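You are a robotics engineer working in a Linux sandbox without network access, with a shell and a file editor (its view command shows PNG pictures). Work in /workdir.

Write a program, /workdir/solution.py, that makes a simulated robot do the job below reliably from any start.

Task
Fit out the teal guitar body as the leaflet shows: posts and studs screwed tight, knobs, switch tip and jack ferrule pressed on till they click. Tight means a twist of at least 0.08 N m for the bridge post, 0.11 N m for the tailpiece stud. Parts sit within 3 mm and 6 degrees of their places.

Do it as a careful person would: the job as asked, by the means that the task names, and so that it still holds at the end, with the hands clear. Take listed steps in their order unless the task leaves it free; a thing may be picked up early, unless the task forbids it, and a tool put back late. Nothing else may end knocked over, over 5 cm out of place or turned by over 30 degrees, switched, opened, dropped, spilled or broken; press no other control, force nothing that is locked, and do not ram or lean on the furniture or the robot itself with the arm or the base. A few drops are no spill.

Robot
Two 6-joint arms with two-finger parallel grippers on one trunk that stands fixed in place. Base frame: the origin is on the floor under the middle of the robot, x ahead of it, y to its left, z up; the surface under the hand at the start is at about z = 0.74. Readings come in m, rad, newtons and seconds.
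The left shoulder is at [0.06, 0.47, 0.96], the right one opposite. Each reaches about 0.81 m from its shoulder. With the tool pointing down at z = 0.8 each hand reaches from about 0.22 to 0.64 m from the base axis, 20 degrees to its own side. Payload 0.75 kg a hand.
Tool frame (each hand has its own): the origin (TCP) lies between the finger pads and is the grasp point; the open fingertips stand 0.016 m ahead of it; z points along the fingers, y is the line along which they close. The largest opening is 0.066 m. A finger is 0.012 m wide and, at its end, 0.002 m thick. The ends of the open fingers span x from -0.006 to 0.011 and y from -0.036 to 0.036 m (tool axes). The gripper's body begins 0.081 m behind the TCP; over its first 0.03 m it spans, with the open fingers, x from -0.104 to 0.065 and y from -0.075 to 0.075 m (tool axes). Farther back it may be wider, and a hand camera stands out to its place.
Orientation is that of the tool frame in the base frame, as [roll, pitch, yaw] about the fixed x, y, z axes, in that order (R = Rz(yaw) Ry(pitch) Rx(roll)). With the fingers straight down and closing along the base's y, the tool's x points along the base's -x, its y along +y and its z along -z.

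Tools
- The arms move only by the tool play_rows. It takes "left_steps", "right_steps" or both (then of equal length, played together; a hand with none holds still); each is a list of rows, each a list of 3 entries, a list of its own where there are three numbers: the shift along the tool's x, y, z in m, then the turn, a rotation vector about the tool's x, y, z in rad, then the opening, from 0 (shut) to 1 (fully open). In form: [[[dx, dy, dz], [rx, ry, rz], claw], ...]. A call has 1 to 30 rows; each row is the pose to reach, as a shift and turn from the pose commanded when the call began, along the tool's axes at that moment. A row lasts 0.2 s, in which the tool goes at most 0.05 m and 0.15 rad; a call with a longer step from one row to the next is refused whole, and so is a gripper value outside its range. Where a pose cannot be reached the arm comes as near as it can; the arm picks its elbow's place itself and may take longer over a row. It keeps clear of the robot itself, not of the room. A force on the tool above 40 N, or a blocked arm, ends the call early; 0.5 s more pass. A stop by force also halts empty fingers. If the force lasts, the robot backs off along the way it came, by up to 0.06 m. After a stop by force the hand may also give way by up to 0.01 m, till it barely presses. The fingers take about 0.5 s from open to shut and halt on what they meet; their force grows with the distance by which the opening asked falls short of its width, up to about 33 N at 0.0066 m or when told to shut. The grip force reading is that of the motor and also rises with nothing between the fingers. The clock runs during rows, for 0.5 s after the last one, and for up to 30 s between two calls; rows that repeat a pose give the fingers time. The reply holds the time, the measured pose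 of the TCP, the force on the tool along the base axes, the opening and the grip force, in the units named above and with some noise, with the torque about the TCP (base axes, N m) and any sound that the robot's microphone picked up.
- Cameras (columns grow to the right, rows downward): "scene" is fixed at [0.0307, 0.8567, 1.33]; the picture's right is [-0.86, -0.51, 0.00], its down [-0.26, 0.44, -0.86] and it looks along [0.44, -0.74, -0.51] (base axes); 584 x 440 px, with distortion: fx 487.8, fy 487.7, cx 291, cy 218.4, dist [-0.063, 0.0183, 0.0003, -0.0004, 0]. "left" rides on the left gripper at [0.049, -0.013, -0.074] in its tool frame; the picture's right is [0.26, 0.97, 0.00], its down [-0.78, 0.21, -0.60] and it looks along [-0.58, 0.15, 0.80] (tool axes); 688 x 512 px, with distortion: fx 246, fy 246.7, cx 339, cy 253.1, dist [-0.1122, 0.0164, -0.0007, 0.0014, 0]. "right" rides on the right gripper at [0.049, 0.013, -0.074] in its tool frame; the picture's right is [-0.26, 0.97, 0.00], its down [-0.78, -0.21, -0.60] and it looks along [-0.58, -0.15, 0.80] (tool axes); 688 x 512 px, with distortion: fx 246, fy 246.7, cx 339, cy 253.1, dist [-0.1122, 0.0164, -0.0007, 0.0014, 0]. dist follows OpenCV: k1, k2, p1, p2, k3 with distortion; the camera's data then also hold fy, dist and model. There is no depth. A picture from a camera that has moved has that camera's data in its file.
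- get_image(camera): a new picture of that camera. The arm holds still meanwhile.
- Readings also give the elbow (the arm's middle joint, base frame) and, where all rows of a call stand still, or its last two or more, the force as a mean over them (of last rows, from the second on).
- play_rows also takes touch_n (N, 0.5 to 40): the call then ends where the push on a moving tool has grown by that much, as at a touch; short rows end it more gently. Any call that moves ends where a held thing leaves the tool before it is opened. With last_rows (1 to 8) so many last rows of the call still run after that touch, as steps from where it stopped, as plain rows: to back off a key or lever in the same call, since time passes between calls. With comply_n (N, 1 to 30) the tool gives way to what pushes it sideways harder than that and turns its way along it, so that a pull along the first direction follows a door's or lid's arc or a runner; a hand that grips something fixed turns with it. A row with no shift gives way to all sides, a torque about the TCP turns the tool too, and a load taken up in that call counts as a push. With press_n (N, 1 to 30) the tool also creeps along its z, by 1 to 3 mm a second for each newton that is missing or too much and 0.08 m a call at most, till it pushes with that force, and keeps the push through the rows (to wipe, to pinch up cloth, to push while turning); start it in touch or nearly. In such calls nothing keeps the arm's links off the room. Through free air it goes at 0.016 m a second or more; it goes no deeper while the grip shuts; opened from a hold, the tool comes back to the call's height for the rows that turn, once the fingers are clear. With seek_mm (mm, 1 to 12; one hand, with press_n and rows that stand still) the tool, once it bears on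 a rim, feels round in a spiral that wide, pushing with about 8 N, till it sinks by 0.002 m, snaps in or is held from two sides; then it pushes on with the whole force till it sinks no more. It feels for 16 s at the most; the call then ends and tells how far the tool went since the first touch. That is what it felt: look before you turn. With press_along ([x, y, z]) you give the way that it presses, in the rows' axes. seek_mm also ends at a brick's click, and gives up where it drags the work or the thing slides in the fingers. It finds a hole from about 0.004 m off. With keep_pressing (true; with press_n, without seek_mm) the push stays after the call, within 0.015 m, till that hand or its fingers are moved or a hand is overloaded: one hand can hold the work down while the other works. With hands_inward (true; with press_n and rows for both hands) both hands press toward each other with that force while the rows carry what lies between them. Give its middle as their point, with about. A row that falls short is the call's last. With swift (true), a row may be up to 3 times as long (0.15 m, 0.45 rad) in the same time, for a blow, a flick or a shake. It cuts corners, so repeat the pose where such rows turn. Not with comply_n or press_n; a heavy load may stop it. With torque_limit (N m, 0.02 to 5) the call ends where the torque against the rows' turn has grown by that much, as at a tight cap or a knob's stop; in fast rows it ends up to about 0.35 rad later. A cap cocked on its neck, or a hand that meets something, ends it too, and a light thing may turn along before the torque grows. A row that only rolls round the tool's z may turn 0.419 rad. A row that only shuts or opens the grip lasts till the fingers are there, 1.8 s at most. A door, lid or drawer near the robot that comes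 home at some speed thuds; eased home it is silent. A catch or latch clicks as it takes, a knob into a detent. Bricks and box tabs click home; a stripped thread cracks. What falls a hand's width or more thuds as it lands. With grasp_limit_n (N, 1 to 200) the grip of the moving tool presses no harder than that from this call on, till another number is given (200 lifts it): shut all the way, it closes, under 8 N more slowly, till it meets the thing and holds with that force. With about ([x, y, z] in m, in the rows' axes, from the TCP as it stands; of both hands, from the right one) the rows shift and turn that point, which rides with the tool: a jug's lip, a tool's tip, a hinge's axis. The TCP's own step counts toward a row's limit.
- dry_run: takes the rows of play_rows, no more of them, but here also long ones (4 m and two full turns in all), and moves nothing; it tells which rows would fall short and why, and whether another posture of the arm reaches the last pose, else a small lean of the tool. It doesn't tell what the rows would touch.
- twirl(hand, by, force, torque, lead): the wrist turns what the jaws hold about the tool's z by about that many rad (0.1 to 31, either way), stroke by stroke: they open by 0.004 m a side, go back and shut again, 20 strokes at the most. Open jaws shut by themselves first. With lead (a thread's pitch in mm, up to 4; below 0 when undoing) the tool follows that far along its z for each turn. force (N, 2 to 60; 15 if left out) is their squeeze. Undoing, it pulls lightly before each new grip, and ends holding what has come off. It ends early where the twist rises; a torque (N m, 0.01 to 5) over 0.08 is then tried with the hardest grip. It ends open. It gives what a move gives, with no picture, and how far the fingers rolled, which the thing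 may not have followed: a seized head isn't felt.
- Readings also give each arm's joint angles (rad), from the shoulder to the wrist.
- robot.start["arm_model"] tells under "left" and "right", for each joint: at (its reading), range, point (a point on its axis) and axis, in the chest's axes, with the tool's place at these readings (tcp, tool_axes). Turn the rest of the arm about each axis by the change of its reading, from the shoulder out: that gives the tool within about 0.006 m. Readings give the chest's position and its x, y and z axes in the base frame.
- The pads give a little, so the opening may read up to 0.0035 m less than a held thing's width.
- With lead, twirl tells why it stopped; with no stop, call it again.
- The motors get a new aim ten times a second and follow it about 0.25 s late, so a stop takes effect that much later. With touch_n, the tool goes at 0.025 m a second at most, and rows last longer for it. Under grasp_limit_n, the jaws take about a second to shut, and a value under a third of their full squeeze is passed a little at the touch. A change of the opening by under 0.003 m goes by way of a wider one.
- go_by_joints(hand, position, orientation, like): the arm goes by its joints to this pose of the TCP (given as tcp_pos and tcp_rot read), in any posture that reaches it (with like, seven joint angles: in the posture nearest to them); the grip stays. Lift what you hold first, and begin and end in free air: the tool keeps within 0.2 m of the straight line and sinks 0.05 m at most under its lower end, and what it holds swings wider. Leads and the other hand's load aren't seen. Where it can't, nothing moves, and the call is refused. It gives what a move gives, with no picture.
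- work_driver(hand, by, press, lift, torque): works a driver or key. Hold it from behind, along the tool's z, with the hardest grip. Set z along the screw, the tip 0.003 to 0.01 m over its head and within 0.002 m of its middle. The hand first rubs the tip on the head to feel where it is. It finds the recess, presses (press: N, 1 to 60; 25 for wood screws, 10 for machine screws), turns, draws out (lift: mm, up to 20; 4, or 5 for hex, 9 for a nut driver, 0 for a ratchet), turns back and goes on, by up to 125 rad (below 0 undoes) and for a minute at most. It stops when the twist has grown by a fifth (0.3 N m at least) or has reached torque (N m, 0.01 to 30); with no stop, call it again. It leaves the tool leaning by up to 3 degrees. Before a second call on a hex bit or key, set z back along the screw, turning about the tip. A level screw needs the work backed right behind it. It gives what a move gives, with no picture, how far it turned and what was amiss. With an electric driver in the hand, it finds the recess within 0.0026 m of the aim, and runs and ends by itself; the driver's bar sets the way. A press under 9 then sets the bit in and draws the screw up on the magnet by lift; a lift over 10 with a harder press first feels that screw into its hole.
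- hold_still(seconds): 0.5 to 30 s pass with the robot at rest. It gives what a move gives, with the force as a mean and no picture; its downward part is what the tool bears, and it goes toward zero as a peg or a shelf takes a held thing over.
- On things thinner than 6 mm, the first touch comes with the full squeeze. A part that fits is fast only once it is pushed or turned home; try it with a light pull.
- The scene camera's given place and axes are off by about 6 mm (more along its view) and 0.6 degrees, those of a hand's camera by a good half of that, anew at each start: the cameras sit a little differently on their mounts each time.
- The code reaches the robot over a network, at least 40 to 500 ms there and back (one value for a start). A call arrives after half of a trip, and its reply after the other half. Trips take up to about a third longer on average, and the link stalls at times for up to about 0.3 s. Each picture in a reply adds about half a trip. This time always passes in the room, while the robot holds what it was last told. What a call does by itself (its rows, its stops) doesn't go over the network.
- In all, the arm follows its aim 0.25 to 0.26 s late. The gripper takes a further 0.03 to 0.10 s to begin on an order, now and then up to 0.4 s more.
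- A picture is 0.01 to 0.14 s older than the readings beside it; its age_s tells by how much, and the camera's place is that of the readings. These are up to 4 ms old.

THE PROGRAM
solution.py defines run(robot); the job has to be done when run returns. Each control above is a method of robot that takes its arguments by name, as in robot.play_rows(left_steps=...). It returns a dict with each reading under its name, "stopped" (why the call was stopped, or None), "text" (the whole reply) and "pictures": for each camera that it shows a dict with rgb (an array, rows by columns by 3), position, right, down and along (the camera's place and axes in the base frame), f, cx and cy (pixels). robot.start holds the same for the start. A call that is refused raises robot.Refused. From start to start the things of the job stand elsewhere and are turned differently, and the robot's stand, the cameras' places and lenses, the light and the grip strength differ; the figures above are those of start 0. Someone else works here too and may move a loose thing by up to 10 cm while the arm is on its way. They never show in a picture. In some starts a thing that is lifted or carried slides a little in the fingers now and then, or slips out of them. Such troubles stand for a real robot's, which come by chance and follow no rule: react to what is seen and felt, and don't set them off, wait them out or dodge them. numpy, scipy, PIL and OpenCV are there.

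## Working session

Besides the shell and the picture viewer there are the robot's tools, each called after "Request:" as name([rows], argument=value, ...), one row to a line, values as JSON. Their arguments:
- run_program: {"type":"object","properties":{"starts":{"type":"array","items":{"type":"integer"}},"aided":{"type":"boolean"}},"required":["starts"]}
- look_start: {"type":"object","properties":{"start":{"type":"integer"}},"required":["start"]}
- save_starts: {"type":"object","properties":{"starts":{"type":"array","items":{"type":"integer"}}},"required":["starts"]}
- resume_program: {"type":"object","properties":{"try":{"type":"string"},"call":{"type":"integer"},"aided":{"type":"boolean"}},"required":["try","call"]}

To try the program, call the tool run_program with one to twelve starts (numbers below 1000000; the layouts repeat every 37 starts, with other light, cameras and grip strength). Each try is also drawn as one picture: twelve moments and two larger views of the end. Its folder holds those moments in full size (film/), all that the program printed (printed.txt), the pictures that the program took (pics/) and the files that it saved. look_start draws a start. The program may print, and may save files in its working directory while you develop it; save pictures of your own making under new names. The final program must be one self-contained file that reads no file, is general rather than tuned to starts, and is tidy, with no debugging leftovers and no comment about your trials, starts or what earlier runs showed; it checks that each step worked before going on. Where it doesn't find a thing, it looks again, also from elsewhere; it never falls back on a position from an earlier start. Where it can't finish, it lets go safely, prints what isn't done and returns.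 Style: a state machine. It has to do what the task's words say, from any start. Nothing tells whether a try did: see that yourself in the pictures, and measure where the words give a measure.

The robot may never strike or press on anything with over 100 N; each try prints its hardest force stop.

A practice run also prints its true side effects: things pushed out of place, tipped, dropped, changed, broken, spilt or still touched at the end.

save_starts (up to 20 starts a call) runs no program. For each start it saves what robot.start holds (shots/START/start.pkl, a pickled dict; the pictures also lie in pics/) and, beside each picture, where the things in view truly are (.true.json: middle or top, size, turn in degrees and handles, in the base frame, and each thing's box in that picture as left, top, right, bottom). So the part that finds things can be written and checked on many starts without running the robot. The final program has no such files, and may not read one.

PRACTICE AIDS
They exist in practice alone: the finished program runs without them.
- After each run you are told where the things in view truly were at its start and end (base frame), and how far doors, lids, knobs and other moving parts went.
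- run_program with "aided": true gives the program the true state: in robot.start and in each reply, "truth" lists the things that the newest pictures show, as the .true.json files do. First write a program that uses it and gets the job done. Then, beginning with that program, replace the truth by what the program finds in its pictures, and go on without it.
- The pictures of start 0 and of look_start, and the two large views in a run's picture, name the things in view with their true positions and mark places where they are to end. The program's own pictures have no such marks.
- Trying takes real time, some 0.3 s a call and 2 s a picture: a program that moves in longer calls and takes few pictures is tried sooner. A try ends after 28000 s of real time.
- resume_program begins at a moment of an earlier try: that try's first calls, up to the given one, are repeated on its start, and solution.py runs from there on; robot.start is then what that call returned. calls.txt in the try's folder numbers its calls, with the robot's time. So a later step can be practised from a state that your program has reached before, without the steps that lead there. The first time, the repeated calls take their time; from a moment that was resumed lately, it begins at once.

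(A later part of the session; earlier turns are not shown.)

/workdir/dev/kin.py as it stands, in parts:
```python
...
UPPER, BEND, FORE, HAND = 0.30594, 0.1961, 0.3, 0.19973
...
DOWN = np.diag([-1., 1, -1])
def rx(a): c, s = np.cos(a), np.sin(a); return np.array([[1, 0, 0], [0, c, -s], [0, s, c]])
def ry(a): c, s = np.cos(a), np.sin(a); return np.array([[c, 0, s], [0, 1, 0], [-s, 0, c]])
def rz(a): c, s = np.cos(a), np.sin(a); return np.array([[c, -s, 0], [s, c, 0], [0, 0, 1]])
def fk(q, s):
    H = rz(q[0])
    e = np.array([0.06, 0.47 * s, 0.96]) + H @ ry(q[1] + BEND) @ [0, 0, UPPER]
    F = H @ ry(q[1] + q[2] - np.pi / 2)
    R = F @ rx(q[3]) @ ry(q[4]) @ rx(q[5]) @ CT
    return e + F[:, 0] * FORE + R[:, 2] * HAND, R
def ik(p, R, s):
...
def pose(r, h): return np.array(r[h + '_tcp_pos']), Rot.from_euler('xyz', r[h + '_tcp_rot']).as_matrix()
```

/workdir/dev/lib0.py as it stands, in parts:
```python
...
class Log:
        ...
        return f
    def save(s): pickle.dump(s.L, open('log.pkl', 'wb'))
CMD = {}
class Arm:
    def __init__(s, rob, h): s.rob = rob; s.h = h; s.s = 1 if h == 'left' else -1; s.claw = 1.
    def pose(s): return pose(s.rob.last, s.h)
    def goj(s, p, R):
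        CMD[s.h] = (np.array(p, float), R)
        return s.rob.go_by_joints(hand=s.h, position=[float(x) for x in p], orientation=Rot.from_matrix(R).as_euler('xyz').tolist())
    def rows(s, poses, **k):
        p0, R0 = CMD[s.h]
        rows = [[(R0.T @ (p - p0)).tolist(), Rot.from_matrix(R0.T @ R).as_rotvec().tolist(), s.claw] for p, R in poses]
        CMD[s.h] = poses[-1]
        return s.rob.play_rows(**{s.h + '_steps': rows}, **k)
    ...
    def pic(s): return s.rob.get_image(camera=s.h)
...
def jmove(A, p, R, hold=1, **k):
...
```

```bash
cd /workdir/dev && python3 -c "
from util import *
from kin import *
import glob
np.set_printoptions(linewidth=220,suppress=True)
for f in sorted(glob.glob('../runs/*/log.pkl'))[-2:]:
  L=pickle.load(open(f,'rb')); print(f,sum(l['wall'] for l in L))
  for tag in 'still zero steprad steptan approach dith1 dith2 goj'.split():
    H=[l for l in L if l['tag']==tag]
    E=np.array([l['cmd']['left'][1].T@(pose(l['reply'],'left')[0]-(l['cmd']['left'][0] if 'step' not in tag else [.47,.1,.84])) for l in H])*1000
    Q=np.array([ik(*pose(l['reply'],'left'),1)-ik(*l['cmd']['left'],1) for l in H])*1000
    print(tag,np.mean([l['wall'] for l in H]).round(2),E.mean(0).round(1),E.std(0).round(2),Q.mean(0).round(1),Q.std(0).round(1),np.std([l['reply']['left_contact_force'] for l in H],0).round(1))
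    if tag in('zero','steprad','steptan'): print(E.T.round(1))
"
```

```text
../runs/006_start0/log.pkl 119.65413117408752
still 0.83 [0.1 0.2 4.7] [0.17 0.06 0.47] [  0.   15.3 -13.    0.8   9.4  -4.5] [0.1 0.4 1.3 0.  1.1 0.1] [0.8 0.5 0.8]
zero 0.6 [0.8 0.2 6.5] [0.28 0.12 0.52] [  0.1  17.8 -11.5   0.8   9.   -4.6] [0.2 0.6 1.8 0.  1.3 0.2] [0.5 0.3 0.3]
[[0.3 0.4 0.6 0.7 0.7 0.8 1.  1.  1.1 1.1]
 [0.2 0.2 0.3 0.3 0.3 0.3 0.  0.  0.  0. ]
 [5.5 5.7 6.2 6.3 6.5 6.7 6.7 6.9 7.  7.2]]
steprad 0.61 [ 3.2 -0.  13.3] [3.81 0.12 5.68] [ 0.  19.2  9.7  0.3 -0.6 -4.2] [ 0.2 13.8  9.6  0.4  4.4  0.5] [8.4 7.7 1.7]
[[ 1.3  1.3  1.3  1.4  1.   0.8  0.8  0.6 -0.7 -0.5 -0.6 -0.7 -0.7 -0.7  0.7  1.8  2.8  3.   3.   5.5  7.4  8.5  8.6  8.6 10.  10.2 10.5]
 [ 0.   0.1  0.   0.1  0.2  0.1  0.1  0.1 -0.   0.1 -0.  -0.  -0.  -0.   0.  -0.   0.1  0.1  0.1 -0.2 -0.2 -0.3 -0.2 -0.2 -0.   0.1  0. ]
 [ 7.1  7.2  7.4  7.5  8.3  8.5  8.7  8.7  9.3  9.   8.9  8.9  8.9  9.8 12.1 13.4 15.3 15.4 15.4 18.4 20.8 21.5 21.4 21.3 21.8 22.7 22.2]]
steptan 0.53 [ 4.8  1.8 12.7] [0.8  2.57 1.24] [-0.  18.5  9.   0.4 -0.2 -2.6] [2.9 0.8 5.2 0.5 3.1 2.4] [3.7 3.4 0.7]
[[ 7.3  5.8  5.7  5.5  5.4  5.4  4.2  4.2  4.2  4.   3.9  4.   4.1  4.   4.1  4.2  4.1  4.3  4.5  4.5  4.6  5.4  5.4  5.5  5.4  5.3  5.3]
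 [-0.4 -0.1  0.2  0.6  1.   2.5  3.5  4.   4.2  4.6  4.7  4.7  4.7  4.7  4.7  4.7  3.8  2.7  1.8  1.8  1.7  0.3  0.1 -2.4 -2.4 -3.1 -3.1]
 [16.5 14.3 14.2 14.1 14.  13.8 11.8 11.7 11.7 11.6 11.6 11.6 11.7 11.7 11.7 11.8 12.  12.1 11.8 11.8 11.8 13.6 13.6 13.5 13.4 13.4 13.4]]
approach 1.21 [2.6 0.4 6.8] [0.54 1.16 1.56] [ 0.9 10.4  3.9 -0.   1.3 -2. ] [2.  5.2 5.8 0.5 3.4 1.9] [1.1 1.3 0.7]
dith1 2.13 [ 5.8 -0.3 15.4] [1.17 0.82 2.82] [-0.5 22.7 10.3  0.1 -0.1  2. ] [1.6 4.  6.3 1.2 5.3 2.7] [3.2 2.8 0.9]
dith2 2.35 [ 5.7 -0.1 15.1] [0.66 0.74 1.53] [-0.1 21.9 10.7  0.3 -0.7 -0.1] [1.6 3.6 5.6 1.6 4.3 2.9] [2.5 2.3 0.7]
goj 0.53 [ 5.3  1.5 15.1] [1.33 0.87 2.9 ] [ 2.5 21.5 11.4  0.9 -3.4  4.1] [1.6 8.4 9.8 0.4 4.2 2.2] [7.1 6.3 1.3]
../runs/006_start1/log.pkl 121.11672043800354
still 0.84 [1.9 0.4 4.9] [0.31 0.14 0.54] [ 0.6  6.8  4.   0.4 -0.3 -0.9] [0.3 0.7 2.  0.4 1.3 0.4] [0.5 0.8 0.5]
zero 0.65 [2.5 0.3 6.6] [0.21 0.12 0.38] [ 0.6  8.5  6.6  0.3 -2.  -0.9] [0.2 0.6 1.1 0.6 0.9 0.3] [0.5 0.6 0.5]
[[2.4 2.3 2.3 2.3 2.4 2.6 2.7 2.7 2.7 2.8]
 [0.5 0.2 0.2 0.2 0.2 0.4 0.4 0.5 0.5 0.4]
 [5.9 6.2 6.3 6.5 6.6 6.7 6.8 6.9 7.  7.2]]
steprad 0.62 [ 2.5  0.3 13.5] [4.07 0.14 6.  ] [ 1.  20.6  7.5 -1.2 -1.8  1.5] [ 0.3 15.   9.6  0.2  4.   0.8] [8.9 8.1 1.4]
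[[ 2.8  2.8  2.7  1.7  1.5  0.6  0.1 -1.3 -1.7 -2.3 -2.5 -2.5 -2.6 -1.7 -1.6  0.1  1.8  2.1  4.3  4.9  5.8  7.   7.   8.6  8.8 10.3 10.6]
 [ 0.2  0.2  0.2  0.3  0.3  0.3  0.3  0.4  0.4  0.4  0.4  0.4  0.4  0.4  0.4  0.2  0.3  0.2  0.4  0.2  0.1  0.2  0.2  0.1  0.  -0.1 -0. ]
 [ 7.6  7.7  7.7  8.7  8.7  8.4  8.6  7.8  7.9  8.2  8.2  8.2  8.7  9.8 10.  13.1 15.9 16.3 19.1 20.1 21.3 22.3 22.  21.9 21.6 21.8 22.1]]
steptan 0.56 [ 5.3  2.1 13.5] [0.74 2.64 1.17] [ 0.9 17.4 13.6 -1.1 -3.8  2.2] [3.1 1.  3.9 0.1 2.1 2.6] [2.2 2.  0.7]
[[ 7.2  6.4  6.2  6.   6.   6.1  6.   5.9  5.7  5.3  5.2  5.1  5.3  5.3  5.1  5.1  4.8  4.8  4.7  4.6  4.5  4.4  4.9  4.7  4.6  4.5  3.9]
 [ 0.3  0.1  0.1  1.2  1.3  2.2  2.9  4.   4.1  4.8  5.4  5.3  5.2  5.2  5.2  5.1  4.4  2.9  2.9  1.1  1.   0.9  0.1 -0.8 -2.7 -2.8 -3.4]
 [17.2 15.6 15.  14.7 14.6 14.5 14.3 14.1 14.  13.3 13.2 13.1 13.  12.9 12.8 12.8 12.8 12.7 12.7 12.7 12.7 12.6 12.6 12.3 12.4 12.4 12.4]]
approach 1.27 [ 2.2 -0.2  7.4] [0.64 1.1  1.76] [ 0.2 12.6  1.7 -1.4  0.7  1.8] [2.  3.  2.4 0.1 1.6 1.3] [1.7 1.2 0.7]
dith1 2.01 [ 5.8 -0.4 15.8] [1.37 0.57 2.33] [-0.7 22.6 11.9  0.5 -2.2  0.3] [1.1 3.7 6.3 1.5 3.9 2.4] [1.9 1.8 1. ]
dith2 2.26 [ 5.4  0.3 16.2] [0.52 0.53 1.16] [ 0.8 25.3  7.8 -0.4 -0.1  0.3] [1.  2.2 3.4 0.9 3.4 2. ] [3.7 2.6 0.7]
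goj 0.71 [ 5.3  1.2 15.4] [0.96 0.98 3.28] [ 2.8 26.3  3.5 -1.1  4.7  0.2] [1.8 9.  8.9 0.1 4.3 1.7] [7.  6.3 0.8]
```

```bash
cd /workdir/dev && cat >> kin.py <<'EOF'
def frames(q, s):
    o = np.array([0.06, 0.47 * s, 0.96]); H = rz(q[0])
    e = o + H @ ry(q[1] + BEND) @ [0, 0, UPPER]
    F = H @ ry(q[1] + q[2] - np.pi / 2); w = e + F[:, 0] * FORE
    G = F @ rx(q[3]) @ ry(q[4])
    return np.array([o, o, e, w, w, w]), np.array([H[:, 2], H[:, 1], H[:, 1], F[:, 0], G[:, 1], G[:, 0]]), w + G[:, 0] * HAND
def jac(q, s):
    P, A, t = frames(q, s)
    return np.r_[np.cross(A, t - P).T, A.T]
def gravf(q, s):
    P, A, t = frames(q, s); g = np.array([0, 0, -1.]); R = fk(q, s)[1]
    seg = [P[2] - P[1], P[3] - P[2], t - P[3], R[:, 0] * 0.1]
    return np.array([[A[j] @ np.cross(seg[k], g) * (j <= (1, 2, 5, 5)[k]) for k in range(4)] for j in range(6)])
EOF
python3 -c "
from util import *
from kin import *
import glob
np.set_printoptions(linewidth=220,suppress=True)
for f in sorted(glob.glob('../runs/*/log.pkl'))[-3:]:
  L=pickle.load(open(f,'rb')); print(f)
  D=[]
  for l in L:
    if l['name']!='play_rows': continue
    h='left' if 'left_steps' in l['args'] else 'right'; s=1 if h=='left' else -1
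    if '005' in f and (h=='left' and l['reply']['time']>50): continue
    r=l['reply']; q=ik(*pose(r,h),s); qc=ik(*l['cmd'][h],s)
    if q[4]<0.4: continue
    D.append((q-qc,jac(q,s).T@np.r_[r[h+'_contact_force'],r[h+'_wrist_torque']],gravf(q,s),l['tag'],qc))
  dq=np.array([d[0] for d in D]); T=np.array([d[1] for d in D]); G=np.array([d[2] for d in D])
  for j in range(6):
    A=np.c_[T[:,j],G[:,j]] if '005' in f else np.c_[T[:,j],np.ones(len(T))]
    c=np.linalg.lstsq(A,dq[:,j],rcond=1e-4)[0]; e=dq[:,j]-A@c
    print(j,'kp',round(1/c[0],1),(c[1:]*1000).round(1),'res',(e.std()*1000).round(2),'tau range',np.percentile(T[:,j],[2,98]).round(2),np.percentile(dq[:,j]*1000,[2,98]).round(1))
    if f.endswith('1/log.pkl'): print('    ',(e[:40]*1000).round(1))
"
```

```text
../runs/005_start0/log.pkl
0 kp 368.4 [0. 0. 0. 0.] res 3.05 tau range [-0.21  0.6 ] [-6.1  4.9]
1 kp -314.0 [ 46.5  53.9 131.2 105.3] res 13.98 tau range [-0.71  1.87] [-5.3 41.6]
2 kp 315.3 [  -0.    -0.6   -7.5 -122.9] res 9.43 tau range [-3.34  3.01] [-9.9 37.7]
3 kp -477.0 [  0.    0.  273.   -3.3] res 3.51 tau range [-0.17  0.18] [-5.9 16.2]
4 kp -996.2 [ 0.   0.  39.3 29.3] res 6.36 tau range [-2.6   2.56] [-14.9   8.4]
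5 kp -16.8 [    0.      0.     -0.  -1684.1] res 5.58 tau range [-0.07  0.06] [-16.    9.6]
../runs/006_start0/log.pkl
0 kp 854.8 [0.] res 1.83 tau range [-0.49  0.5 ] [-3.8  3.6]
1 kp 2776.2 [18.5] res 8.34 tau range [-1.94  1.71] [ 1.7 40.4]
2 kp 389.8 [6.8] res 8.23 tau range [-3.48  3.19] [-13.5  26.6]
3 kp -2415.2 [0.3] res 0.8 tau range [-0.2   0.17] [-1.3  2. ]
4 kp -924.8 [0.8] res 4.68 tau range [-2.85  2.39] [-8.5 10.7]
5 kp 29.4 [-2.1] res 2.75 tau range [-0.05  0.04] [-5.7  5.4]
../runs/006_start1/log.pkl
0 kp 2647.7 [0.6] res 1.89 tau range [-0.48  0.54] [-3.4  4.7]
     [-0.1  0.7 -0.1 -0.  -0.1 -0.4  0.   0.  -0.1  0.1 -0.3  0.4  0.3  0.3  0.7  0.6  0.4  0.4  0.7  0.7  0.8  0.9  0.7  0.6  0.8  0.5  0.2  0.4  0.3  0.6  0.2  0.1  0.1  0.2  0.   0.2 -0.2 -0.2 -0.9 -2.2]
1 kp -1167.9 [18.3] res 9.38 tau range [-1.65  1.57] [ 3.9 40.1]
     [-13.8 -12.1 -10.5 -10.5 -10.4  -9.4  -9.4 -10.2 -10.4 -10.3  -9.8 -10.1 -12.9 -12.9 -10.6 -13.3 -13.5 -12.7 -12.3 -13.5 -13.4 -10.2  -7.   -5.   -1.5   1.3   6.5   9.9  12.1  13.9  17.7  20.7  22.1  24.5  21.   20.7
  18.7  21.3   2.3   0.7]
2 kp 330.6 [9.] res 4.5 tau range [-3.57  3.29] [-3.5 22.5]
     [-5.8 -0.8 -3.3 -3.9 -3.1 -4.2 -4.6 -2.4 -1.8 -1.4 -1.5 -4.7  1.5 -0.7 -1.8  4.   2.6  2.  -1.1  1.1  2.4 -1.  -6.2 -1.2 -3.3 -8.6 -5.4 -1.2 -4.6  3.5  0.9  0.   1.7 -4.5  2.   2.3  6.4  2.4  9.   5.3]
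3 kp 1256.7 [-0.7] res 0.93 tau range [-0.17  0.17] [-1.5  1.5]
     [ 1.2  0.4  0.3  0.3  0.3  1.6  1.6  1.6  1.5  1.6  1.4 -0.7 -0.8 -0.8 -0.6 -0.7 -0.7 -0.6 -0.6 -0.6 -0.6 -0.5 -0.6 -0.6 -0.4 -0.6 -0.6 -0.4 -0.4 -0.3 -0.3 -0.1 -0.3 -0.1 -0.2 -1.3 -0.2 -0.2 -0.4 -0.2]
4 kp -686.5 [-1.9] res 2.77 tau range [-2.84  2.45] [-8.5  4.3]
     [ 5.   0.3  0.3  0.4 -0.4  2.4  1.7  1.   0.6  0.2 -0.6  1.5 -1.8  0.5 -0.6 -3.2 -2.9 -1.   0.  -1.3 -2.5 -0.1  2.5 -0.2  1.6  3.6  2.5  0.5  1.3 -2.8 -1.6 -0.  -1.1  2.6 -0.6 -1.9 -2.  -1.1 -6.6 -4.5]
5 kp 32.0 [1.3] res 1.97 tau range [-0.04  0.05] [-2.6  5.6]
     [-2.3 -2.1 -0.8 -1.7 -0.9 -2.5 -2.7 -3.1 -3.  -2.3 -1.8 -0.4 -0.4 -0.7 -2.1 -1.2  1.7  1.6  1.8  1.1  0.9  1.2  1.5  0.8  1.7  1.1  0.4  0.3  1.1  1.3  0.8  0.7  0.9  0.9  0.5  0.7 -0.7  0.2  0.2 -1. ]
```

```bash
cd /workdir/dev && python3 -c "
from util import *
from kin import *
import glob
np.set_printoptions(linewidth=220,suppress=True)
for f in sorted(glob.glob('../runs/*/log.pkl'))[-3:]:
  L=pickle.load(open(f,'rb')); print(f)
  A=[];B=[];tags=[];DQ=[]
  for l in L:
    if l['name']!='play_rows': continue
    h='left' if 'left_steps' in l['args'] else 'right'; s=1 if h=='left' else -1
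    if '005' in f and (h=='left' and l['reply']['time']>50): continue
    r=l['reply']; q=ik(*pose(r,h),s); qc=ik(*l['cmd'][h],s)
    if q[4]<0.4: continue
    Ji=np.linalg.inv(jac(q,s).T)
    A.append(np.c_[Ji*(q-qc),Ji@gravf(q,s)]); B.append(np.r_[r[h+'_contact_force'],r[h+'_wrist_torque']]); tags.append(l['tag']); DQ.append(np.r_[q-qc,qc-ik(np.array([.47,.1,.84]),rz(-.75)@DOWN,1)])
  A=np.array(A);B=np.array(B)
  c=np.linalg.lstsq(A[:,:3].reshape(-1,10),B[:,:3].ravel(),rcond=1e-4)[0]; print(c.round(1),(B-A@c).std(0).round(2),B.std(0).round(2))
for t,d,b in zip(tags,DQ,B):
   if t=='steprad': print((d[[7,8,10]]*1000).round(1),((d[:6]+d[6:])[[1,2,4]]*1000).round(1),(rz(.75)@b[:3]).round(1),(rz(.75)@b[3:]).round(2))
"
```

```text
../runs/005_start0/log.pkl
[  6.6 135.1 -17.5  10.2   2.    9.6 -10.9   2.    0.    0. ] [3.69 2.67 1.91 0.87 0.97 0.13] [7.06 5.74 2.18 0.11 0.15 0.04]
../runs/006_start0/log.pkl
[ 29.3  97.5  41.8   0.  -67.5  -2.7  -5.7  -1.3  -0.    0. ] [3.86 3.58 1.33 0.5  0.56 0.03] [5.24 4.79 1.54 0.09 0.1  0.02]
../runs/006_start1/log.pkl
[  20.7   97.7   83.     0.1 -116.6   -9.1   -3.7   -1.8    0.     0. ] [2.3  1.95 1.09 0.64 0.71 0.03] [5.28 4.71 1.44 0.08 0.09 0.02]
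[ 3.1 -5.9  2.8] [10.9  5.6 -0.4] [-10.5  -0.2   1.4] [ 0.01 -0.18  0.03]
[  6.2 -11.8   5.6] [11.   5.7 -0.7] [-9.6  0.5  0.8] [ 0.02 -0.16  0.03]
[  9.3 -17.8   8.5] [13.4  1.2  3.5] [-13.    0.6  -0.1] [ 0.01 -0.14  0.02]
[ 12.5 -23.8  11.3] [19.  -6.1  5.2] [-13.1  -0.6   0.3] [ 0.04 -0.14 -0.03]
[ 15.6 -29.9  14.2] [19.6 -7.3  5.7] [-12.5   0.    0.5] [ 0.01 -0.2   0.  ]
[ 18.8 -36.   17.1] [ 22.7 -14.4   8.7] [-13.4   0.4   1. ] [ 0.02 -0.16  0.03]
[ 22.1 -42.1  20.1] [ 26.7 -21.2  13.6] [-13.    0.3   0.6] [-0.01 -0.16  0.03]
[ 25.3 -48.3  23. ] [ 30.3 -31.   17.7] [-12.5  -0.5   0.6] [ 0.04 -0.18  0.03]
[ 28.6 -54.6  26. ] [ 32.3 -34.5  19.2] [-13.   -0.5   0.5] [-0.01 -0.16  0.01]
[ 31.9 -60.9  29. ] [ 35.6 -39.8  21.2] [-12.4  -0.3   0.2] [ 0.01 -0.17  0.  ]
[ 28.6 -54.6  26. ] [ 36.3 -41.1  21.8] [-7.7 -0.9  0.9] [-0.   -0.06  0.01]
[ 25.3 -48.3  23. ] [ 36.3 -41.1  21.8] [-6.3 -0.1  0.8] [ 0.06 -0.03  0.02]
[ 22.1 -42.1  20.1] [ 36.6 -40.   19.4] [5.8 0.2 1.5] [-0.03  0.15  0.  ]
[ 18.8 -36.   17.1] [ 36.5 -35.9  18.5] [ 6.6 -1.1  0.6] [0.01 0.15 0.03]
[ 15.6 -29.9  14.2] [ 36.1 -34.5  17.4] [5.9 0.3 0.6] [0.01 0.14 0.01]
[ 12.5 -23.8  11.3] [ 38.  -27.3  14.4] [ 9.4  0.7 -0.3] [0.03 0.18 0.03]
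[  9.3 -17.8   8.5] [ 38.5 -18.4  10. ] [10.8 -0.  -0.5] [ 0.05  0.15 -0.01]
[  6.2 -11.8   5.6] [ 37.4 -15.    7.6] [ 9.8  0.1 -0.5] [0.05 0.15 0.02]
[ 3.1 -5.9  2.8] [35.9 -2.2  1.4] [12.1  0.1 -1.5] [0.02 0.14 0.02]
[0. 0. 0.] [36.5  0.2  0.4] [13.8  0.6 -2.3] [0.01 0.12 0.01]
[-3.1  5.8 -2.8] [36.7  4.  -0.7] [14.7 -0.5 -1.8] [0.01 0.17 0.02]
[-6.1 11.6 -5.5] [34.6 11.6 -4.2] [15.6  0.9 -3. ] [0.01 0.16 0.02]
[-9.1 17.4 -8.3] [34.2 11.3 -3.5] [14.8  0.1 -2.4] [-0.02  0.14  0.02]
[-12.2  23.1 -11. ] [27.4 24.1 -9.5] [14.7  0.3 -2.9] [0.01 0.18 0.01]
[-15.2  28.8 -13.7] [ 24.4  28.8 -13.2] [15.6  0.7 -2.5] [0.01 0.15 0.  ]
[-18.1  34.5 -16.4] [ 19.8  38.5 -16.2] [14.9  0.4 -1.5] [ 0.03  0.19 -0.02]
[-21.1  40.1 -19. ] [ 19.1  41.  -18. ] [14.7  0.2 -2.3] [0.01 0.21 0.01]
```

```bash
cd /workdir/dev && cat > e3.py <<'EOF'
def main(rob, L, Rr):
    R = rz(-0.75) @ DOWN; p = np.array([0.45, 0.12, 0.9])
    L.goj(p, R); Rr.goj([0.35, -0.35, 1.0], DOWN)
    q = ik(p, R, 1)
    first = abs(rob.start['left_tcp_pos'][1] - 0.1568) < 0.001
    for j, st, n, trick in ([(0, 0.0005, 30, 0), (0, 0.0005, 25, 1), (0, 0.011, 12, 0), (3, 0.001, 30, 0)] if first else [(3, 0.001, 25, 1), (4, 0.001, 30, 0), (4, 0.001, 25, 1), (4, 0.017, 10, 0)]):
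        rob.tag = str((j, st, trick))
        for i in range(n):
            q[j] += st
            L.rows(([fk(q + [0, 0, 0, 0, 0, 0.08], 1)] if trick else []) + [fk(q, 1)])
EOF
cat kin.py lib0.py e3.py > ../solution.py
```

```text
(no output)
```

Request:
run_program(starts=[0,1], aided=true)

```text
start 0: the program ran to its end; ended at 82 s after 99 calls; force stops 0; side effects: none; picture: runs/007_start0/film.png
truly, at the start (base frame, m): neck pickup middle [0.672, -0.282, 0.752], turned 85.0 degrees; pickup ring middle [0.66, -0.418, 0.744], turned -6.0 degrees; bridge pickup middle [0.325, -0.337, 0.752], turned 70.0 degrees; pickup ring middle [0.433, -0.35, 0.744], turned -70.0 degrees; guitar bridge middle [0.449, -0.511, 0.746], turned 57.0 degrees; tailpiece middle [0.388, -0.26, 0.746], turned 102.0 degrees; white pickguard middle [0.581, 0.375, 0.758], turned -84.0 degrees; switch washer middle [0.5, 0.423, 0.757], turned -84.0 degrees; bridge post middle [0.501, -0.231, 0.754], turned 132.0 degrees; tailpiece stud middle [0.287, -0.253, 0.755], turned 60.0 degrees; bridge post middle [0.516, -0.389, 0.754], turned 56.0 degrees; tailpiece stud middle [0.349, -0.477, 0.755], turned 81.0 degrees; volume knob middle [0.272, 0.405, 0.747], turned -101.0 degrees; volume knob middle [0.416, 0.356, 0.747], turned -4.0 degrees; tone knob middle [0.755, 0.3, 0.747], turned 118.0 degrees; tone knob middle [0.369, 0.435, 0.747], turned -50.0 degrees
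truly, at the end (base frame, m): neck pickup middle [0.672, -0.282, 0.752], turned 85.0 degrees; pickup ring middle [0.66, -0.418, 0.744], turned -6.0 degrees; bridge pickup middle [0.325, -0.337, 0.752], turned 70.0 degrees; pickup ring middle [0.433, -0.35, 0.744], turned -70.0 degrees; guitar bridge middle [0.449, -0.511, 0.746], turned 57.0 degrees; tailpiece middle [0.388, -0.26, 0.746], turned 102.0 degrees; white pickguard middle [0.581, 0.375, 0.758], turned -84.0 degrees; switch washer middle [0.5, 0.423, 0.757], turned -84.0 degrees; bridge post middle [0.501, -0.231, 0.754], turned 132.0 degrees; tailpiece stud middle [0.287, -0.253, 0.755], turned 60.0 degrees; bridge post middle [0.516, -0.389, 0.754], turned 56.0 degrees; tailpiece stud middle [0.349, -0.477, 0.755], turned 81.0 degrees; volume knob middle [0.272, 0.405, 0.747], turned -101.0 degrees; volume knob middle [0.416, 0.356, 0.747], turned -4.0 degrees; tone knob middle [0.755, 0.3, 0.747], turned 118.0 degrees; tone knob middle [0.369, 0.435, 0.747], turned -50.0 degrees

start 1: the program ran to its end; ended at 88 s after 92 calls; force stops 0; side effects: none; picture: runs/007_start1/film.png
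truly, at the start (base frame, m): neck pickup middle [0.297, -0.235, 0.752], turned 84.0 degrees; pickup ring middle [0.463, -0.239, 0.744], turned 95.0 degrees; bridge pickup middle [0.346, -0.377, 0.752], turned -130.0 degrees; pickup ring middle [0.594, -0.491, 0.744], turned 118.0 degrees; guitar bridge middle [0.48, -0.307, 0.746], turned 89.0 degrees; tailpiece middle [0.461, -0.4, 0.746], turned -84.0 degrees; white pickguard middle [0.573, 0.375, 0.758], turned -90.0 degrees; switch washer middle [0.498, 0.43, 0.757], turned -90.0 degrees; bridge post middle [0.681, -0.251, 0.754], turned -51.0 degrees; tailpiece stud middle [0.684, -0.434, 0.755], turned 138.0 degrees; bridge post middle [0.643, -0.366, 0.754], turned -3.0 degrees; tailpiece stud middle [0.474, -0.353, 0.755], turned -178.0 degrees; volume knob middle [0.638, 0.322, 0.747], turned -92.0 degrees; volume knob middle [0.544, 0.521, 0.747], turned 54.0 degrees; tone knob middle [0.406, 0.32, 0.747], turned -138.0 degrees; tone knob middle [0.401, 0.46, 0.747], turned 130.0 degrees
truly, at the end (base frame, m): neck pickup middle [0.297, -0.235, 0.752], turned 84.0 degrees; pickup ring middle [0.463, -0.239, 0.744], turned 95.0 degrees; bridge pickup middle [0.346, -0.377, 0.752], turned -130.0 degrees; pickup ring middle [0.594, -0.491, 0.744], turned 118.0 degrees; guitar bridge middle [0.48, -0.307, 0.746], turned 89.0 degrees; tailpiece middle [0.461, -0.4, 0.746], turned -84.0 degrees; white pickguard middle [0.573, 0.375, 0.758], turned -90.0 degrees; switch washer middle [0.498, 0.43, 0.757], turned -90.0 degrees; bridge post middle [0.681, -0.251, 0.754], turned -51.0 degrees; tailpiece stud middle [0.684, -0.434, 0.755], turned 138.0 degrees; bridge post middle [0.643, -0.366, 0.754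], turned -3.0 degrees; tailpiece stud middle [0.474, -0.353, 0.755], turned -178.0 degrees; volume knob middle [0.638, 0.322, 0.747], turned -92.0 degrees; volume knob middle [0.544, 0.521, 0.747], turned 54.0 degrees; tone knob middle [0.406, 0.32, 0.747], turned -138.0 degrees; tone knob middle [0.401, 0.46, 0.747], turned 130.0 degrees
```

```bash
cd /workdir/dev && python3 -c "
from util import *
from kin import *
import glob
np.set_printoptions(linewidth=220,suppress=True)
for f in sorted(glob.glob('../runs/*/log.pkl'))[-2:]:
  L=pickle.load(open(f,'rb')); print(f,sum(l['wall'] for l in L))
  for tag in dict.fromkeys(l['tag'] for l in L if l['tag']):
    H=[l for l in L if l['tag']==tag]; j=eval(tag)[0]
    Q=np.array([ik(*pose(l['reply'],'left'),1) for l in H])*1000; C=np.array([ik(*l['cmd']['left'],1) for l in H])*1000
    print(tag); print((Q-C)[:,j].round(1)); print((Q-Q[0])[:,j].round(1)); print('others',(Q-C).std(0).round(1))
"
```

```text
../runs/007_start0/log.pkl 66.56881308555603
(0, 0.0005, 0)
[-3.  -3.5 -4.  -4.4 -3.3 -3.8 -4.  -4.1 -4.5 -3.  -3.3 -3.8 -2.3 -2.8 -2.8 -3.9 -4.2 -4.6 -5.1 -3.4 -3.7 -4.2 -4.5 -3.1 -3.1 -3.3 -3.  -3.2  2.2  1.7]
[ 0.  -0.  -0.   0.1  1.7  1.7  1.9  2.4  2.5  4.5  4.6  4.6  6.7  6.6  7.2  6.6  6.7  6.8  6.8  9.   9.3  9.3  9.4 11.4 11.9 12.2 12.9 13.2 19.2 19.2]
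others [1.5 1.4 1.8 1.1 1.1 2. ]
(0, 0.0005, 1)
[ 1.6  2.   1.5  0.9  0.8  0.2 -0.1  0.   0.6  0.1  0.2  0.1  3.   2.2  2.4  1.7  1.5  1.1  1.   1.2  0.7  2.1  1.5  1.6  1.3]
[ 0.   0.8  0.9  0.8  1.2  1.1  1.3  1.9  3.   3.   3.6  4.   7.4  7.1  7.8  7.6  7.9  8.   8.3  9.1  9.1 11.  10.9 11.5 11.7]
others [0.8 1.1 1.7 1.  2.4 2.6]
(0, 0.011, 0)
[ 1.7  0.4  1.3  3.2  1.2  0.4 -1.5 -1.8  2.6  2.4  1.6  4. ]
[  0.    9.7  21.6  34.5  43.6  53.7  62.8  73.5  89.   99.7 109.9 123.3]
others [1.7 1.1 2.1 1.1 3.6 2.4]
(3, 0.001, 0)
[-3.  -4.   2.2  1.2  0.2 -0.8 -1.8 -2.8 -3.8  1.3  0.3 -0.7 -1.7 -2.7 -1.7 -2.7 -3.7 -0.5 -1.5 -2.5 -3.5 -3.5  0.6 -0.4 -1.4 -2.4 -3.4 -1.3  0.8 -0.2]
[ 0.   0.   7.2  7.2  7.2  7.2  7.2  7.2  7.2 13.3 13.3 13.3 13.3 13.3 15.3 15.3 15.3 19.5 19.5 19.5 19.5 20.5 25.6 25.6 25.6 25.6 25.6 28.8 31.8 31.8]
others [0.3 0.6 1.8 1.7 1.6 2. ]
../runs/007_start1/log.pkl 67.8018970489502
(3, 0.001, 1)
[ 1.1  0.  -1.  -2.  -0.9 -1.9 -1.9 -0.9 -0.8  1.3  4.4  3.4  1.3 -1.7  3.4  0.4 -2.5 -1.6 -0.5 -1.5 -0.4  0.5  2.7  1.6  0.6]
[ 0.  -0.  -0.1 -0.1  2.   2.   3.1  5.   6.1  9.2 13.3 13.4 12.2 10.2 16.3 14.3 12.4 14.4 16.4 16.5 18.5 20.5 23.6 23.5 23.6]
others [0.5 2.  2.4 1.9 2.3 1.9]
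(4, 0.001, 0)
[-4.3 -5.3 -3.  -4.3 -6.3  0.  -0.7 -1.2 -2.2 -3.2 -4.5 -5.5 -6.8  0.   2.1  1.1  0.3 -0.5 -1.7 -3.4 -4.9 -6.2 -7.4  4.2  3.7  3.   1.7  0.5 -0.8 -1.8]
[ 0.   0.   3.2  3.   2.   9.3  9.5 10.  10.  10.   9.8  9.8  9.5 17.3 20.3 20.3 20.6 20.8 20.6 19.8 19.4 19.1 18.9 31.5 32.  32.2 32.  31.7 31.5 31.5]
others [0.2 0.6 1.8 0.2 3.2 0.3]
(4, 0.001, 1)
[ 2.3 -4.8  4.7  2.6  2.6 -0.4  4.2  1.   3.9  1.6 -3.4 -4.4  2.2  6.4  7.5  7.   3.8  3.6 -2.1 -1.3 -2.1 -1.2  0.1  3.3  6.5]
[ 0.  -6.1  4.4  3.3  4.3  2.3  7.9  5.7  9.6  8.3  4.3  4.3 11.9 17.1 19.2 19.7 17.5 18.3 13.6 15.4 15.5 17.5 19.8 24.  28.2]
others [0.4 0.7 2.5 1.2 3.5 2.3]
(4, 0.017, 0)
[-4.9  0.6 -6.5  0.7  8.8 -6.2 -4.6  1.1 -8.6 -2.2]
[  0.   22.5  32.4  56.6  81.7  83.8 102.3 125.  132.3 155.7]
others [0.4 0.7 1.3 0.5 4.9 0.8]
```

```bash
cd /workdir/dev && python3 - <<'EOF'
s=open('lib0.py').read()
s=s.replace("    def save(s): pickle.dump(s.L, open('log.pkl', 'wb'))","""    def save(s):
        for l in s.L:
            for p in l['reply'].get('pictures', {}).values(): p.pop('rgb', None)
        pickle.dump(s.L, open('log.pkl', 'wb'))""")
open('lib0.py','w').write(s)
EOF
cat > e4.py <<'EOF'
def main(rob, L, Rr):
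    L.goj([0.32, 0.36, 0.95], DOWN); Rr.goj([0.32, -0.36, 0.95], DOWN)
    rob.tag = 'scene'; rob.get_image(camera='scene')
    def go(A, p, yaw=None, tilt=0., side=0., pic=True):
        p = np.array(p, float)
        head = np.arctan2(p[1] - 0.47 * A.s, p[0] - 0.06)
        for t in np.arange(0, 1.1, 0.04):
            R = rz(head) @ ry(-t - tilt) @ rx(side) @ rz(0 if yaw is None else yaw - head) @ DOWN
            if np.linalg.norm(p - R[:, 2] * HAND - [0.06, 0.47 * A.s, 0.96]) < 0.585: break
        r = jmove(A, p, R)
        for k in r:
            if 'reach' in k: print(k, r[k])
        if pic: return A.pic()
    for A in (L, Rr):
        s = A.s; things = {}
        rob.tag = 'survey'
        for x, t in ((0.32, 0), (0.44, 0), (0.56, 0), (0.65, 0.35)):
            for th in go(A, (x, 0.36 * s, 0.94), -0.26 * s, t)['truth']: things[str(th['centre'])] = th
        rob.tag = 'finger'
        go(A, (0.45, 0.4 * s, 0.87), None, -0.4)
        for c in (0.5, 0.25, 0.):
            A.claw = c; A.rows([CMD[A.h]] * 3); A.pic()
        A.claw = 1.
        rob.tag = 'part'
        for th in things.values():
            c = th['centre']
            if c[1] * s > 0:
                go(A, c[:2] + [0.87], pic=False); go(A, c[:2] + [0.835]); go(A, c[:2] + [0.87], pic=False)
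        rob.tag = 'body'
        go(A, (0.4, 0.25 * s, 0.95), pic=False)
        y = 0.05 if s > 0 else 0.
        for p, yaw, t, sd in (((0.36, y + 0.08 * s, 0.98), -0.26 * s, 0, 0), ((0.46, y + 0.08 * s, 0.96), -1.2 * s, 0, 0), ((0.42, y + 0.08 * s, 0.88), -2.2 * s, 0, 0), ((0.40, y + 0.06 * s, 0.88), 0.6 * s, 0, 0),
                              ((0.44, y + 0.05 * s, 0.88), None, 0.35, 0.3), ((0.44, y + 0.1 * s, 0.87), None, 0, -0.3)):
            go(A, p, yaw, t, sd)
        go(A, (0.32, 0.36 * s, 0.95), pic=False)
EOF
cat kin.py lib0.py e4.py > ../solution.py
```

```text
(no output)
```

Request:
run_program(starts=[1,2,3,5,6,8], aided=true)

```text
start 1: the program ran to its end; ended at 140 s after 127 calls; force stops 0; side effects: none; picture: runs/008_start1/film.png
truly, at the start (base frame, m): neck pickup middle [0.297, -0.235, 0.752], turned 84.0 degrees; pickup ring middle [0.463, -0.239, 0.744], turned 95.0 degrees; bridge pickup middle [0.346, -0.377, 0.752], turned -130.0 degrees; pickup ring middle [0.594, -0.491, 0.744], turned 118.0 degrees; guitar bridge middle [0.48, -0.307, 0.746], turned 89.0 degrees; tailpiece middle [0.461, -0.4, 0.746], turned -84.0 degrees; white pickguard middle [0.573, 0.375, 0.758], turned -90.0 degrees; switch washer middle [0.498, 0.43, 0.757], turned -90.0 degrees; bridge post middle [0.681, -0.251, 0.754], turned -51.0 degrees; tailpiece stud middle [0.684, -0.434, 0.755], turned 138.0 degrees; bridge post middle [0.643, -0.366, 0.754], turned -3.0 degrees; tailpiece stud middle [0.474, -0.353, 0.755], turned -178.0 degrees; volume knob middle [0.638, 0.322, 0.747], turned -92.0 degrees; volume knob middle [0.544, 0.521, 0.747], turned 54.0 degrees; tone knob middle [0.406, 0.32, 0.747], turned -138.0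 degrees; tone knob middle [0.401, 0.46, 0.747], turned 130.0 degrees
truly, at the end (base frame, m): neck pickup middle [0.297, -0.235, 0.752], turned 84.0 degrees; pickup ring middle [0.463, -0.239, 0.744], turned 95.0 degrees; bridge pickup middle [0.346, -0.377, 0.752], turned -130.0 degrees; pickup ring middle [0.594, -0.491, 0.744], turned 118.0 degrees; guitar bridge middle [0.48, -0.307, 0.746], turned 89.0 degrees; tailpiece middle [0.461, -0.4, 0.746], turned -84.0 degrees; white pickguard middle [0.573, 0.375, 0.758], turned -90.0 degrees; switch washer middle [0.498, 0.43, 0.757], turned -90.0 degrees; bridge post middle [0.681, -0.251, 0.754], turned -51.0 degrees; tailpiece stud middle [0.684, -0.434, 0.755], turned 138.0 degrees; bridge post middle [0.643, -0.366, 0.754], turned -3.0 degrees; tailpiece stud middle [0.474, -0.353, 0.755], turned -178.0 degrees; volume knob middle [0.638, 0.322, 0.747], turned -92.0 degrees; volume knob middle [0.544, 0.521, 0.747], turned 54.0 degrees; tone knob middle [0.406, 0.32, 0.747], turned -138.0 degrees; tone knob middle [0.401, 0.46, 0.747], turned 130.0 degrees

start 2: the program ran to its end; ended at 133 s after 127 calls; force stops 0; side effects: none; picture: runs/008_start2/film.png
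truly, at the start (base frame, m): neck pickup middle [0.491, -0.147, 0.752], turned -87.0 degrees; pickup ring middle [0.676, -0.304, 0.744], turned 160.0 degrees; bridge pickup middle [0.318, -0.186, 0.752], turned 123.0 degrees; pickup ring middle [0.583, -0.377, 0.744], turned -161.0 degrees; guitar bridge middle [0.356, -0.299, 0.746], turned -157.0 degrees; tailpiece middle [0.453, -0.271, 0.746], turned 45.0 degrees; white pickguard middle [0.549, 0.48, 0.758], turned -81.0 degrees; switch washer middle [0.465, 0.522, 0.757], turned -81.0 degrees; bridge post middle [0.449, -0.378, 0.754], turned -89.0 degrees; tailpiece stud middle [0.409, -0.385, 0.755], turned 148.0 degrees; bridge post middle [0.629, -0.263, 0.754], turned -65.0 degrees; tailpiece stud middle [0.515, -0.238, 0.749], turned -179.0 degrees; volume knob middle [0.388, 0.44, 0.747], turned 10.0 degrees; volume knob middle [0.292, 0.376, 0.747], turned -10.0 degrees; tone knob middle [0.4, 0.535, 0.747], turned 106.0 degrees; switch tip middle [0.631, 0.432, 0.749], turned -73.0 degrees
truly, at the end (base frame, m): neck pickup middle [0.491, -0.147, 0.752], turned -87.0 degrees; pickup ring middle [0.676, -0.304, 0.744], turned 160.0 degrees; bridge pickup middle [0.318, -0.186, 0.752], turned 123.0 degrees; pickup ring middle [0.583, -0.377, 0.744], turned -161.0 degrees; guitar bridge middle [0.356, -0.299, 0.746], turned -157.0 degrees; tailpiece middle [0.453, -0.271, 0.746], turned 45.0 degrees; white pickguard middle [0.549, 0.48, 0.758], turned -81.0 degrees; switch washer middle [0.465, 0.522, 0.757], turned -81.0 degrees; bridge post middle [0.449, -0.378, 0.754], turned -89.0 degrees; tailpiece stud middle [0.409, -0.385, 0.755], turned 148.0 degrees; bridge post middle [0.629, -0.263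, 0.754], turned -65.0 degrees; tailpiece stud middle [0.515, -0.238, 0.749], turned -179.0 degrees; volume knob middle [0.388, 0.44, 0.747], turned 10.0 degrees; volume knob middle [0.292, 0.376, 0.747], turned -10.0 degrees; tone knob middle [0.4, 0.535, 0.747], turned 106.0 degrees; tone knob middle [0.637, 0.629, 0.747], turned 3.0 degrees

start 3: the program ran to its end; ended at 132 s after 127 calls; force stops 0; side effects: none; picture: runs/008_start3/film.png
truly, at the start (base frame, m): neck pickup middle [0.365, -0.327, 0.752], turned 101.0 degrees; pickup ring middle [0.681, -0.279, 0.744], turned 86.0 degrees; bridge pickup middle [0.379, -0.526, 0.752], turned 79.0 degrees; pickup ring middle [0.476, -0.389, 0.744], turned 104.0 degrees; guitar bridge middle [0.347, -0.436, 0.746], turned 55.0 degrees; tailpiece middle [0.522, -0.51, 0.746], turned -141.0 degrees; white pickguard middle [0.576, 0.306, 0.758], turned -89.0 degrees; switch washer middle [0.499, 0.36, 0.757], turned -89.0 degrees; bridge post middle [0.637, -0.331, 0.754], turned -84.0 degrees; tailpiece stud middle [0.73, -0.455, 0.755], turned -171.0 degrees; bridge post middle [0.521, -0.288, 0.754], turned 129.0 degrees; tailpiece stud middle [0.449, -0.303, 0.755], turned -88.0 degrees; volume knob middle [0.313, 0.229, 0.747], turned 102.0 degrees; volume knob middle [0.361, 0.295, 0.747], turned 141.0 degrees; tone knob middle [0.406, 0.293, 0.747], turned 172.0 degrees; tone knob middle [0.374, 0.346, 0.747], turned -26.0 degrees
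truly, at the end (base frame, m): neck pickup middle [0.365, -0.327, 0.752], turned 101.0 degrees; pickup ring middle [0.681, -0.279, 0.744], turned 86.0 degrees; bridge pickup middle [0.379, -0.526, 0.752], turned 79.0 degrees; pickup ring middle [0.476, -0.389, 0.744], turned 104.0 degrees; guitar bridge middle [0.347, -0.436, 0.746], turned 55.0 degrees; tailpiece middle [0.522, -0.51, 0.746], turned -141.0 degrees; white pickguard middle [0.576, 0.306, 0.758], turned -89.0 degrees; switch washer middle [0.499, 0.36, 0.757], turned -89.0 degrees; bridge post middle [0.637, -0.331, 0.754], turned -84.0 degrees; tailpiece stud middle [0.73, -0.455, 0.755], turned -171.0 degrees; bridge post middle [0.521, -0.288, 0.754], turned 129.0 degrees; tailpiece stud middle [0.449, -0.303, 0.755], turned -88.0 degrees; volume knob middle [0.313, 0.229, 0.747], turned 102.0 degrees; volume knob middle [0.361, 0.295, 0.747], turned 141.0 degrees; tone knob middle [0.406, 0.293, 0.747], turned 172.0 degrees; tone knob middle [0.374, 0.346, 0.747], turned -26.0 degrees

start 5: the program ran to its end; ended at 135 s after 127 calls; force stops 0; side effects: none; picture: runs/008_start5/film.png
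truly, at the start (base frame, m): neck pickup middle [0.337, -0.193, 0.752], turned -91.0 degrees; pickup ring middle [0.578, -0.443, 0.744], turned -137.0 degrees; bridge pickup middle [0.723, -0.279, 0.752], turned 140.0 degrees; pickup ring middle [0.449, -0.194, 0.744], turned 93.0 degrees; guitar bridge middle [0.342, -0.297, 0.746], turned -12.0 degrees; tailpiece middle [0.325, -0.401, 0.746], turned 65.0 degrees; white pickguard middle [0.589, 0.431, 0.758], turned -91.0 degrees; switch washer middle [0.515, 0.488, 0.757], turned -91.0 degrees; bridge post middle [0.467, -0.301, 0.754], turned -109.0 degrees; tailpiece stud middle [0.492, -0.237, 0.755], turned 17.0 degrees; bridge post middle [0.286, -0.339, 0.754], turned 117.0 degrees; tailpiece stud middle [0.392, -0.311, 0.755], turned 44.0 degrees; volume knob middle [0.267, 0.166, 0.747], turned -99.0 degrees; volume knob middle [0.298, 0.401, 0.747], turned -133.0 degrees; tone knob middle [0.409, 0.565, 0.747], turned -150.0 degrees; tone knob middle [0.433, 0.517, 0.747], turned -12.0 degrees
truly, at the end (base frame, m): neck pickup middle [0.337, -0.193, 0.752], turned -91.0 degrees; pickup ring middle [0.578, -0.443, 0.744], turned -137.0 degrees; bridge pickup middle [0.723, -0.279, 0.752], turned 140.0 degrees; pickup ring middle [0.449, -0.194, 0.744], turned 93.0 degrees; guitar bridge middle [0.342, -0.297, 0.746], turned -12.0 degrees; tailpiece middle [0.325, -0.401, 0.746], turned 65.0 degrees; white pickguard middle [0.589, 0.431, 0.758], turned -91.0 degrees; switch washer middle [0.515, 0.488, 0.757], turned -91.0 degrees; bridge post middle [0.467, -0.301, 0.754], turned -109.0 degrees; tailpiece stud middle [0.492, -0.237, 0.755], turned 17.0 degrees; bridge post middle [0.286, -0.339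, 0.754], turned 117.0 degrees; tailpiece stud middle [0.392, -0.311, 0.755], turned 44.0 degrees; volume knob middle [0.267, 0.166, 0.747], turned -99.0 degrees; volume knob middle [0.298, 0.401, 0.747], turned -133.0 degrees; tone knob middle [0.409, 0.565, 0.747], turned -150.0 degrees; tone knob middle [0.433, 0.517, 0.747], turned -12.0 degrees

start 6: the program ran to its end; ended at 174 s after 127 calls; force stops 0; side effects: none; picture: runs/008_start6/film.png
truly, at the start (base frame, m): neck pickup middle [0.325, -0.259, 0.752], turned -62.0 degrees; pickup ring middle [0.516, -0.469, 0.744], turned 9.0 degrees; bridge pickup middle [0.339, -0.374, 0.752], turned -106.0 degrees; pickup ring middle [0.456, -0.275, 0.744], turned -115.0 degrees; guitar bridge middle [0.426, -0.436, 0.746], turned 12.0 degrees; tailpiece middle [0.719, -0.456, 0.746], turned -63.0 degrees; white pickguard middle [0.569, 0.353, 0.758], turned -90.0 degrees; switch washer middle [0.493, 0.409, 0.757], turned -90.0 degrees; bridge post middle [0.336, -0.45, 0.754], turned 177.0 degrees; bridge post middle [0.652, -0.249, 0.75], turned -84.0 degrees; tailpiece stud middle [0.453, -0.351, 0.755], turned -60.0 degrees; volume knob middle [0.406, 0.305, 0.747], turned 120.0 degrees; volume knob middle [0.514, 0.482, 0.747], turned 2.0 degrees; tone knob middle [0.416, 0.502, 0.747], turned -53.0 degrees; tone knob middle [0.676, 0.427, 0.747], turned -3.0 degrees; switch tip middle [0.387, 0.406, 0.749], turned -71.0 degrees
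truly, at the end (base frame, m): neck pickup middle [0.325, -0.259, 0.752], turned -62.0 degrees; pickup ring middle [0.516, -0.469, 0.744], turned 9.0 degrees; bridge pickup middle [0.339, -0.374, 0.752], turned -106.0 degrees; pickup ring middle [0.456, -0.275, 0.744], turned -115.0 degrees; guitar bridge middle [0.426, -0.436, 0.746], turned 12.0 degrees; tailpiece middle [0.719, -0.456, 0.746], turned -63.0 degrees; white pickguard middle [0.569, 0.353, 0.758], turned -90.0 degrees; switch washer middle [0.493, 0.409, 0.757], turned -90.0 degrees; bridge post middle [0.336, -0.45, 0.754], turned 177.0 degrees; tailpiece stud middle [0.604, -0.474, 0.755], turned -58.0 degrees; bridge post middle [0.652, -0.249, 0.75], turned -84.0 degrees; tailpiece stud middle [0.453, -0.351, 0.755], turned -60.0 degrees; volume knob middle [0.406, 0.305, 0.747], turned 120.0 degrees; volume knob middle [0.514, 0.482, 0.747], turned 2.0 degrees; tone knob middle [0.416, 0.502, 0.747], turned -53.0 degrees; tone knob middle [0.676, 0.427, 0.747], turned -3.0 degrees

start 8: the program ran to its end; ended at 129 s after 127 calls; force stops 0; side effects: none; picture: runs/008_start8/film.png
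truly, at the start (base frame, m): neck pickup middle [0.32, -0.287, 0.752], turned 83.0 degrees; pickup ring middle [0.478, -0.294, 0.744], turned -79.0 degrees; bridge pickup middle [0.346, -0.373, 0.752], turned 40.0 degrees; pickup ring middle [0.364, -0.53, 0.744], turned -120.0 degrees; guitar bridge middle [0.344, -0.443, 0.746], turned -83.0 degrees; tailpiece middle [0.625, -0.539, 0.746], turned -37.0 degrees; white pickguard middle [0.573, 0.325, 0.758], turned -90.0 degrees; switch washer middle [0.498, 0.38, 0.757], turned -90.0 degrees; bridge post middle [0.449, -0.445, 0.754], turned 1.0 degrees; tailpiece stud middle [0.518, -0.508, 0.755], turned 180.0 degrees; bridge post middle [0.513, -0.404, 0.754], turned 34.0 degrees; tailpiece stud middle [0.339, -0.522, 0.757], turned 105.0 degrees; volume knob middle [0.398, 0.297, 0.747], turned 52.0 degrees; volume knob middle [0.418, 0.359, 0.747], turned -102.0 degrees; tone knob middle [0.544, 0.457, 0.747], turned -20.0 degrees; tone knob middle [0.316, 0.393, 0.747], turned 114.0 degrees
truly, at the end (base frame, m): neck pickup middle [0.32, -0.287, 0.752], turned 83.0 degrees; pickup ring middle [0.478, -0.294, 0.744], turned -79.0 degrees; bridge pickup middle [0.346, -0.373, 0.752], turned 40.0 degrees; pickup ring middle [0.364, -0.53, 0.744], turned -120.0 degrees; guitar bridge middle [0.344, -0.443, 0.746], turned -83.0 degrees; tailpiece middle [0.625, -0.539, 0.746], turned -37.0 degrees; white pickguard middle [0.573, 0.325, 0.758], turned -90.0 degrees; switch washer middle [0.498, 0.38, 0.757], turned -90.0 degrees; bridge post middle [0.449, -0.445, 0.754], turned 1.0 degrees; tailpiece stud middle [0.518, -0.508, 0.755], turned 180.0 degrees; bridge post middle [0.513, -0.404, 0.754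], turned 34.0 degrees; tailpiece stud middle [0.339, -0.522, 0.757], turned 105.0 degrees; volume knob middle [0.398, 0.297, 0.747], turned 52.0 degrees; volume knob middle [0.418, 0.359, 0.747], turned -102.0 degrees; tone knob middle [0.544, 0.457, 0.747], turned -20.0 degrees; tone knob middle [0.316, 0.393, 0.747], turned 114.0 degrees
```

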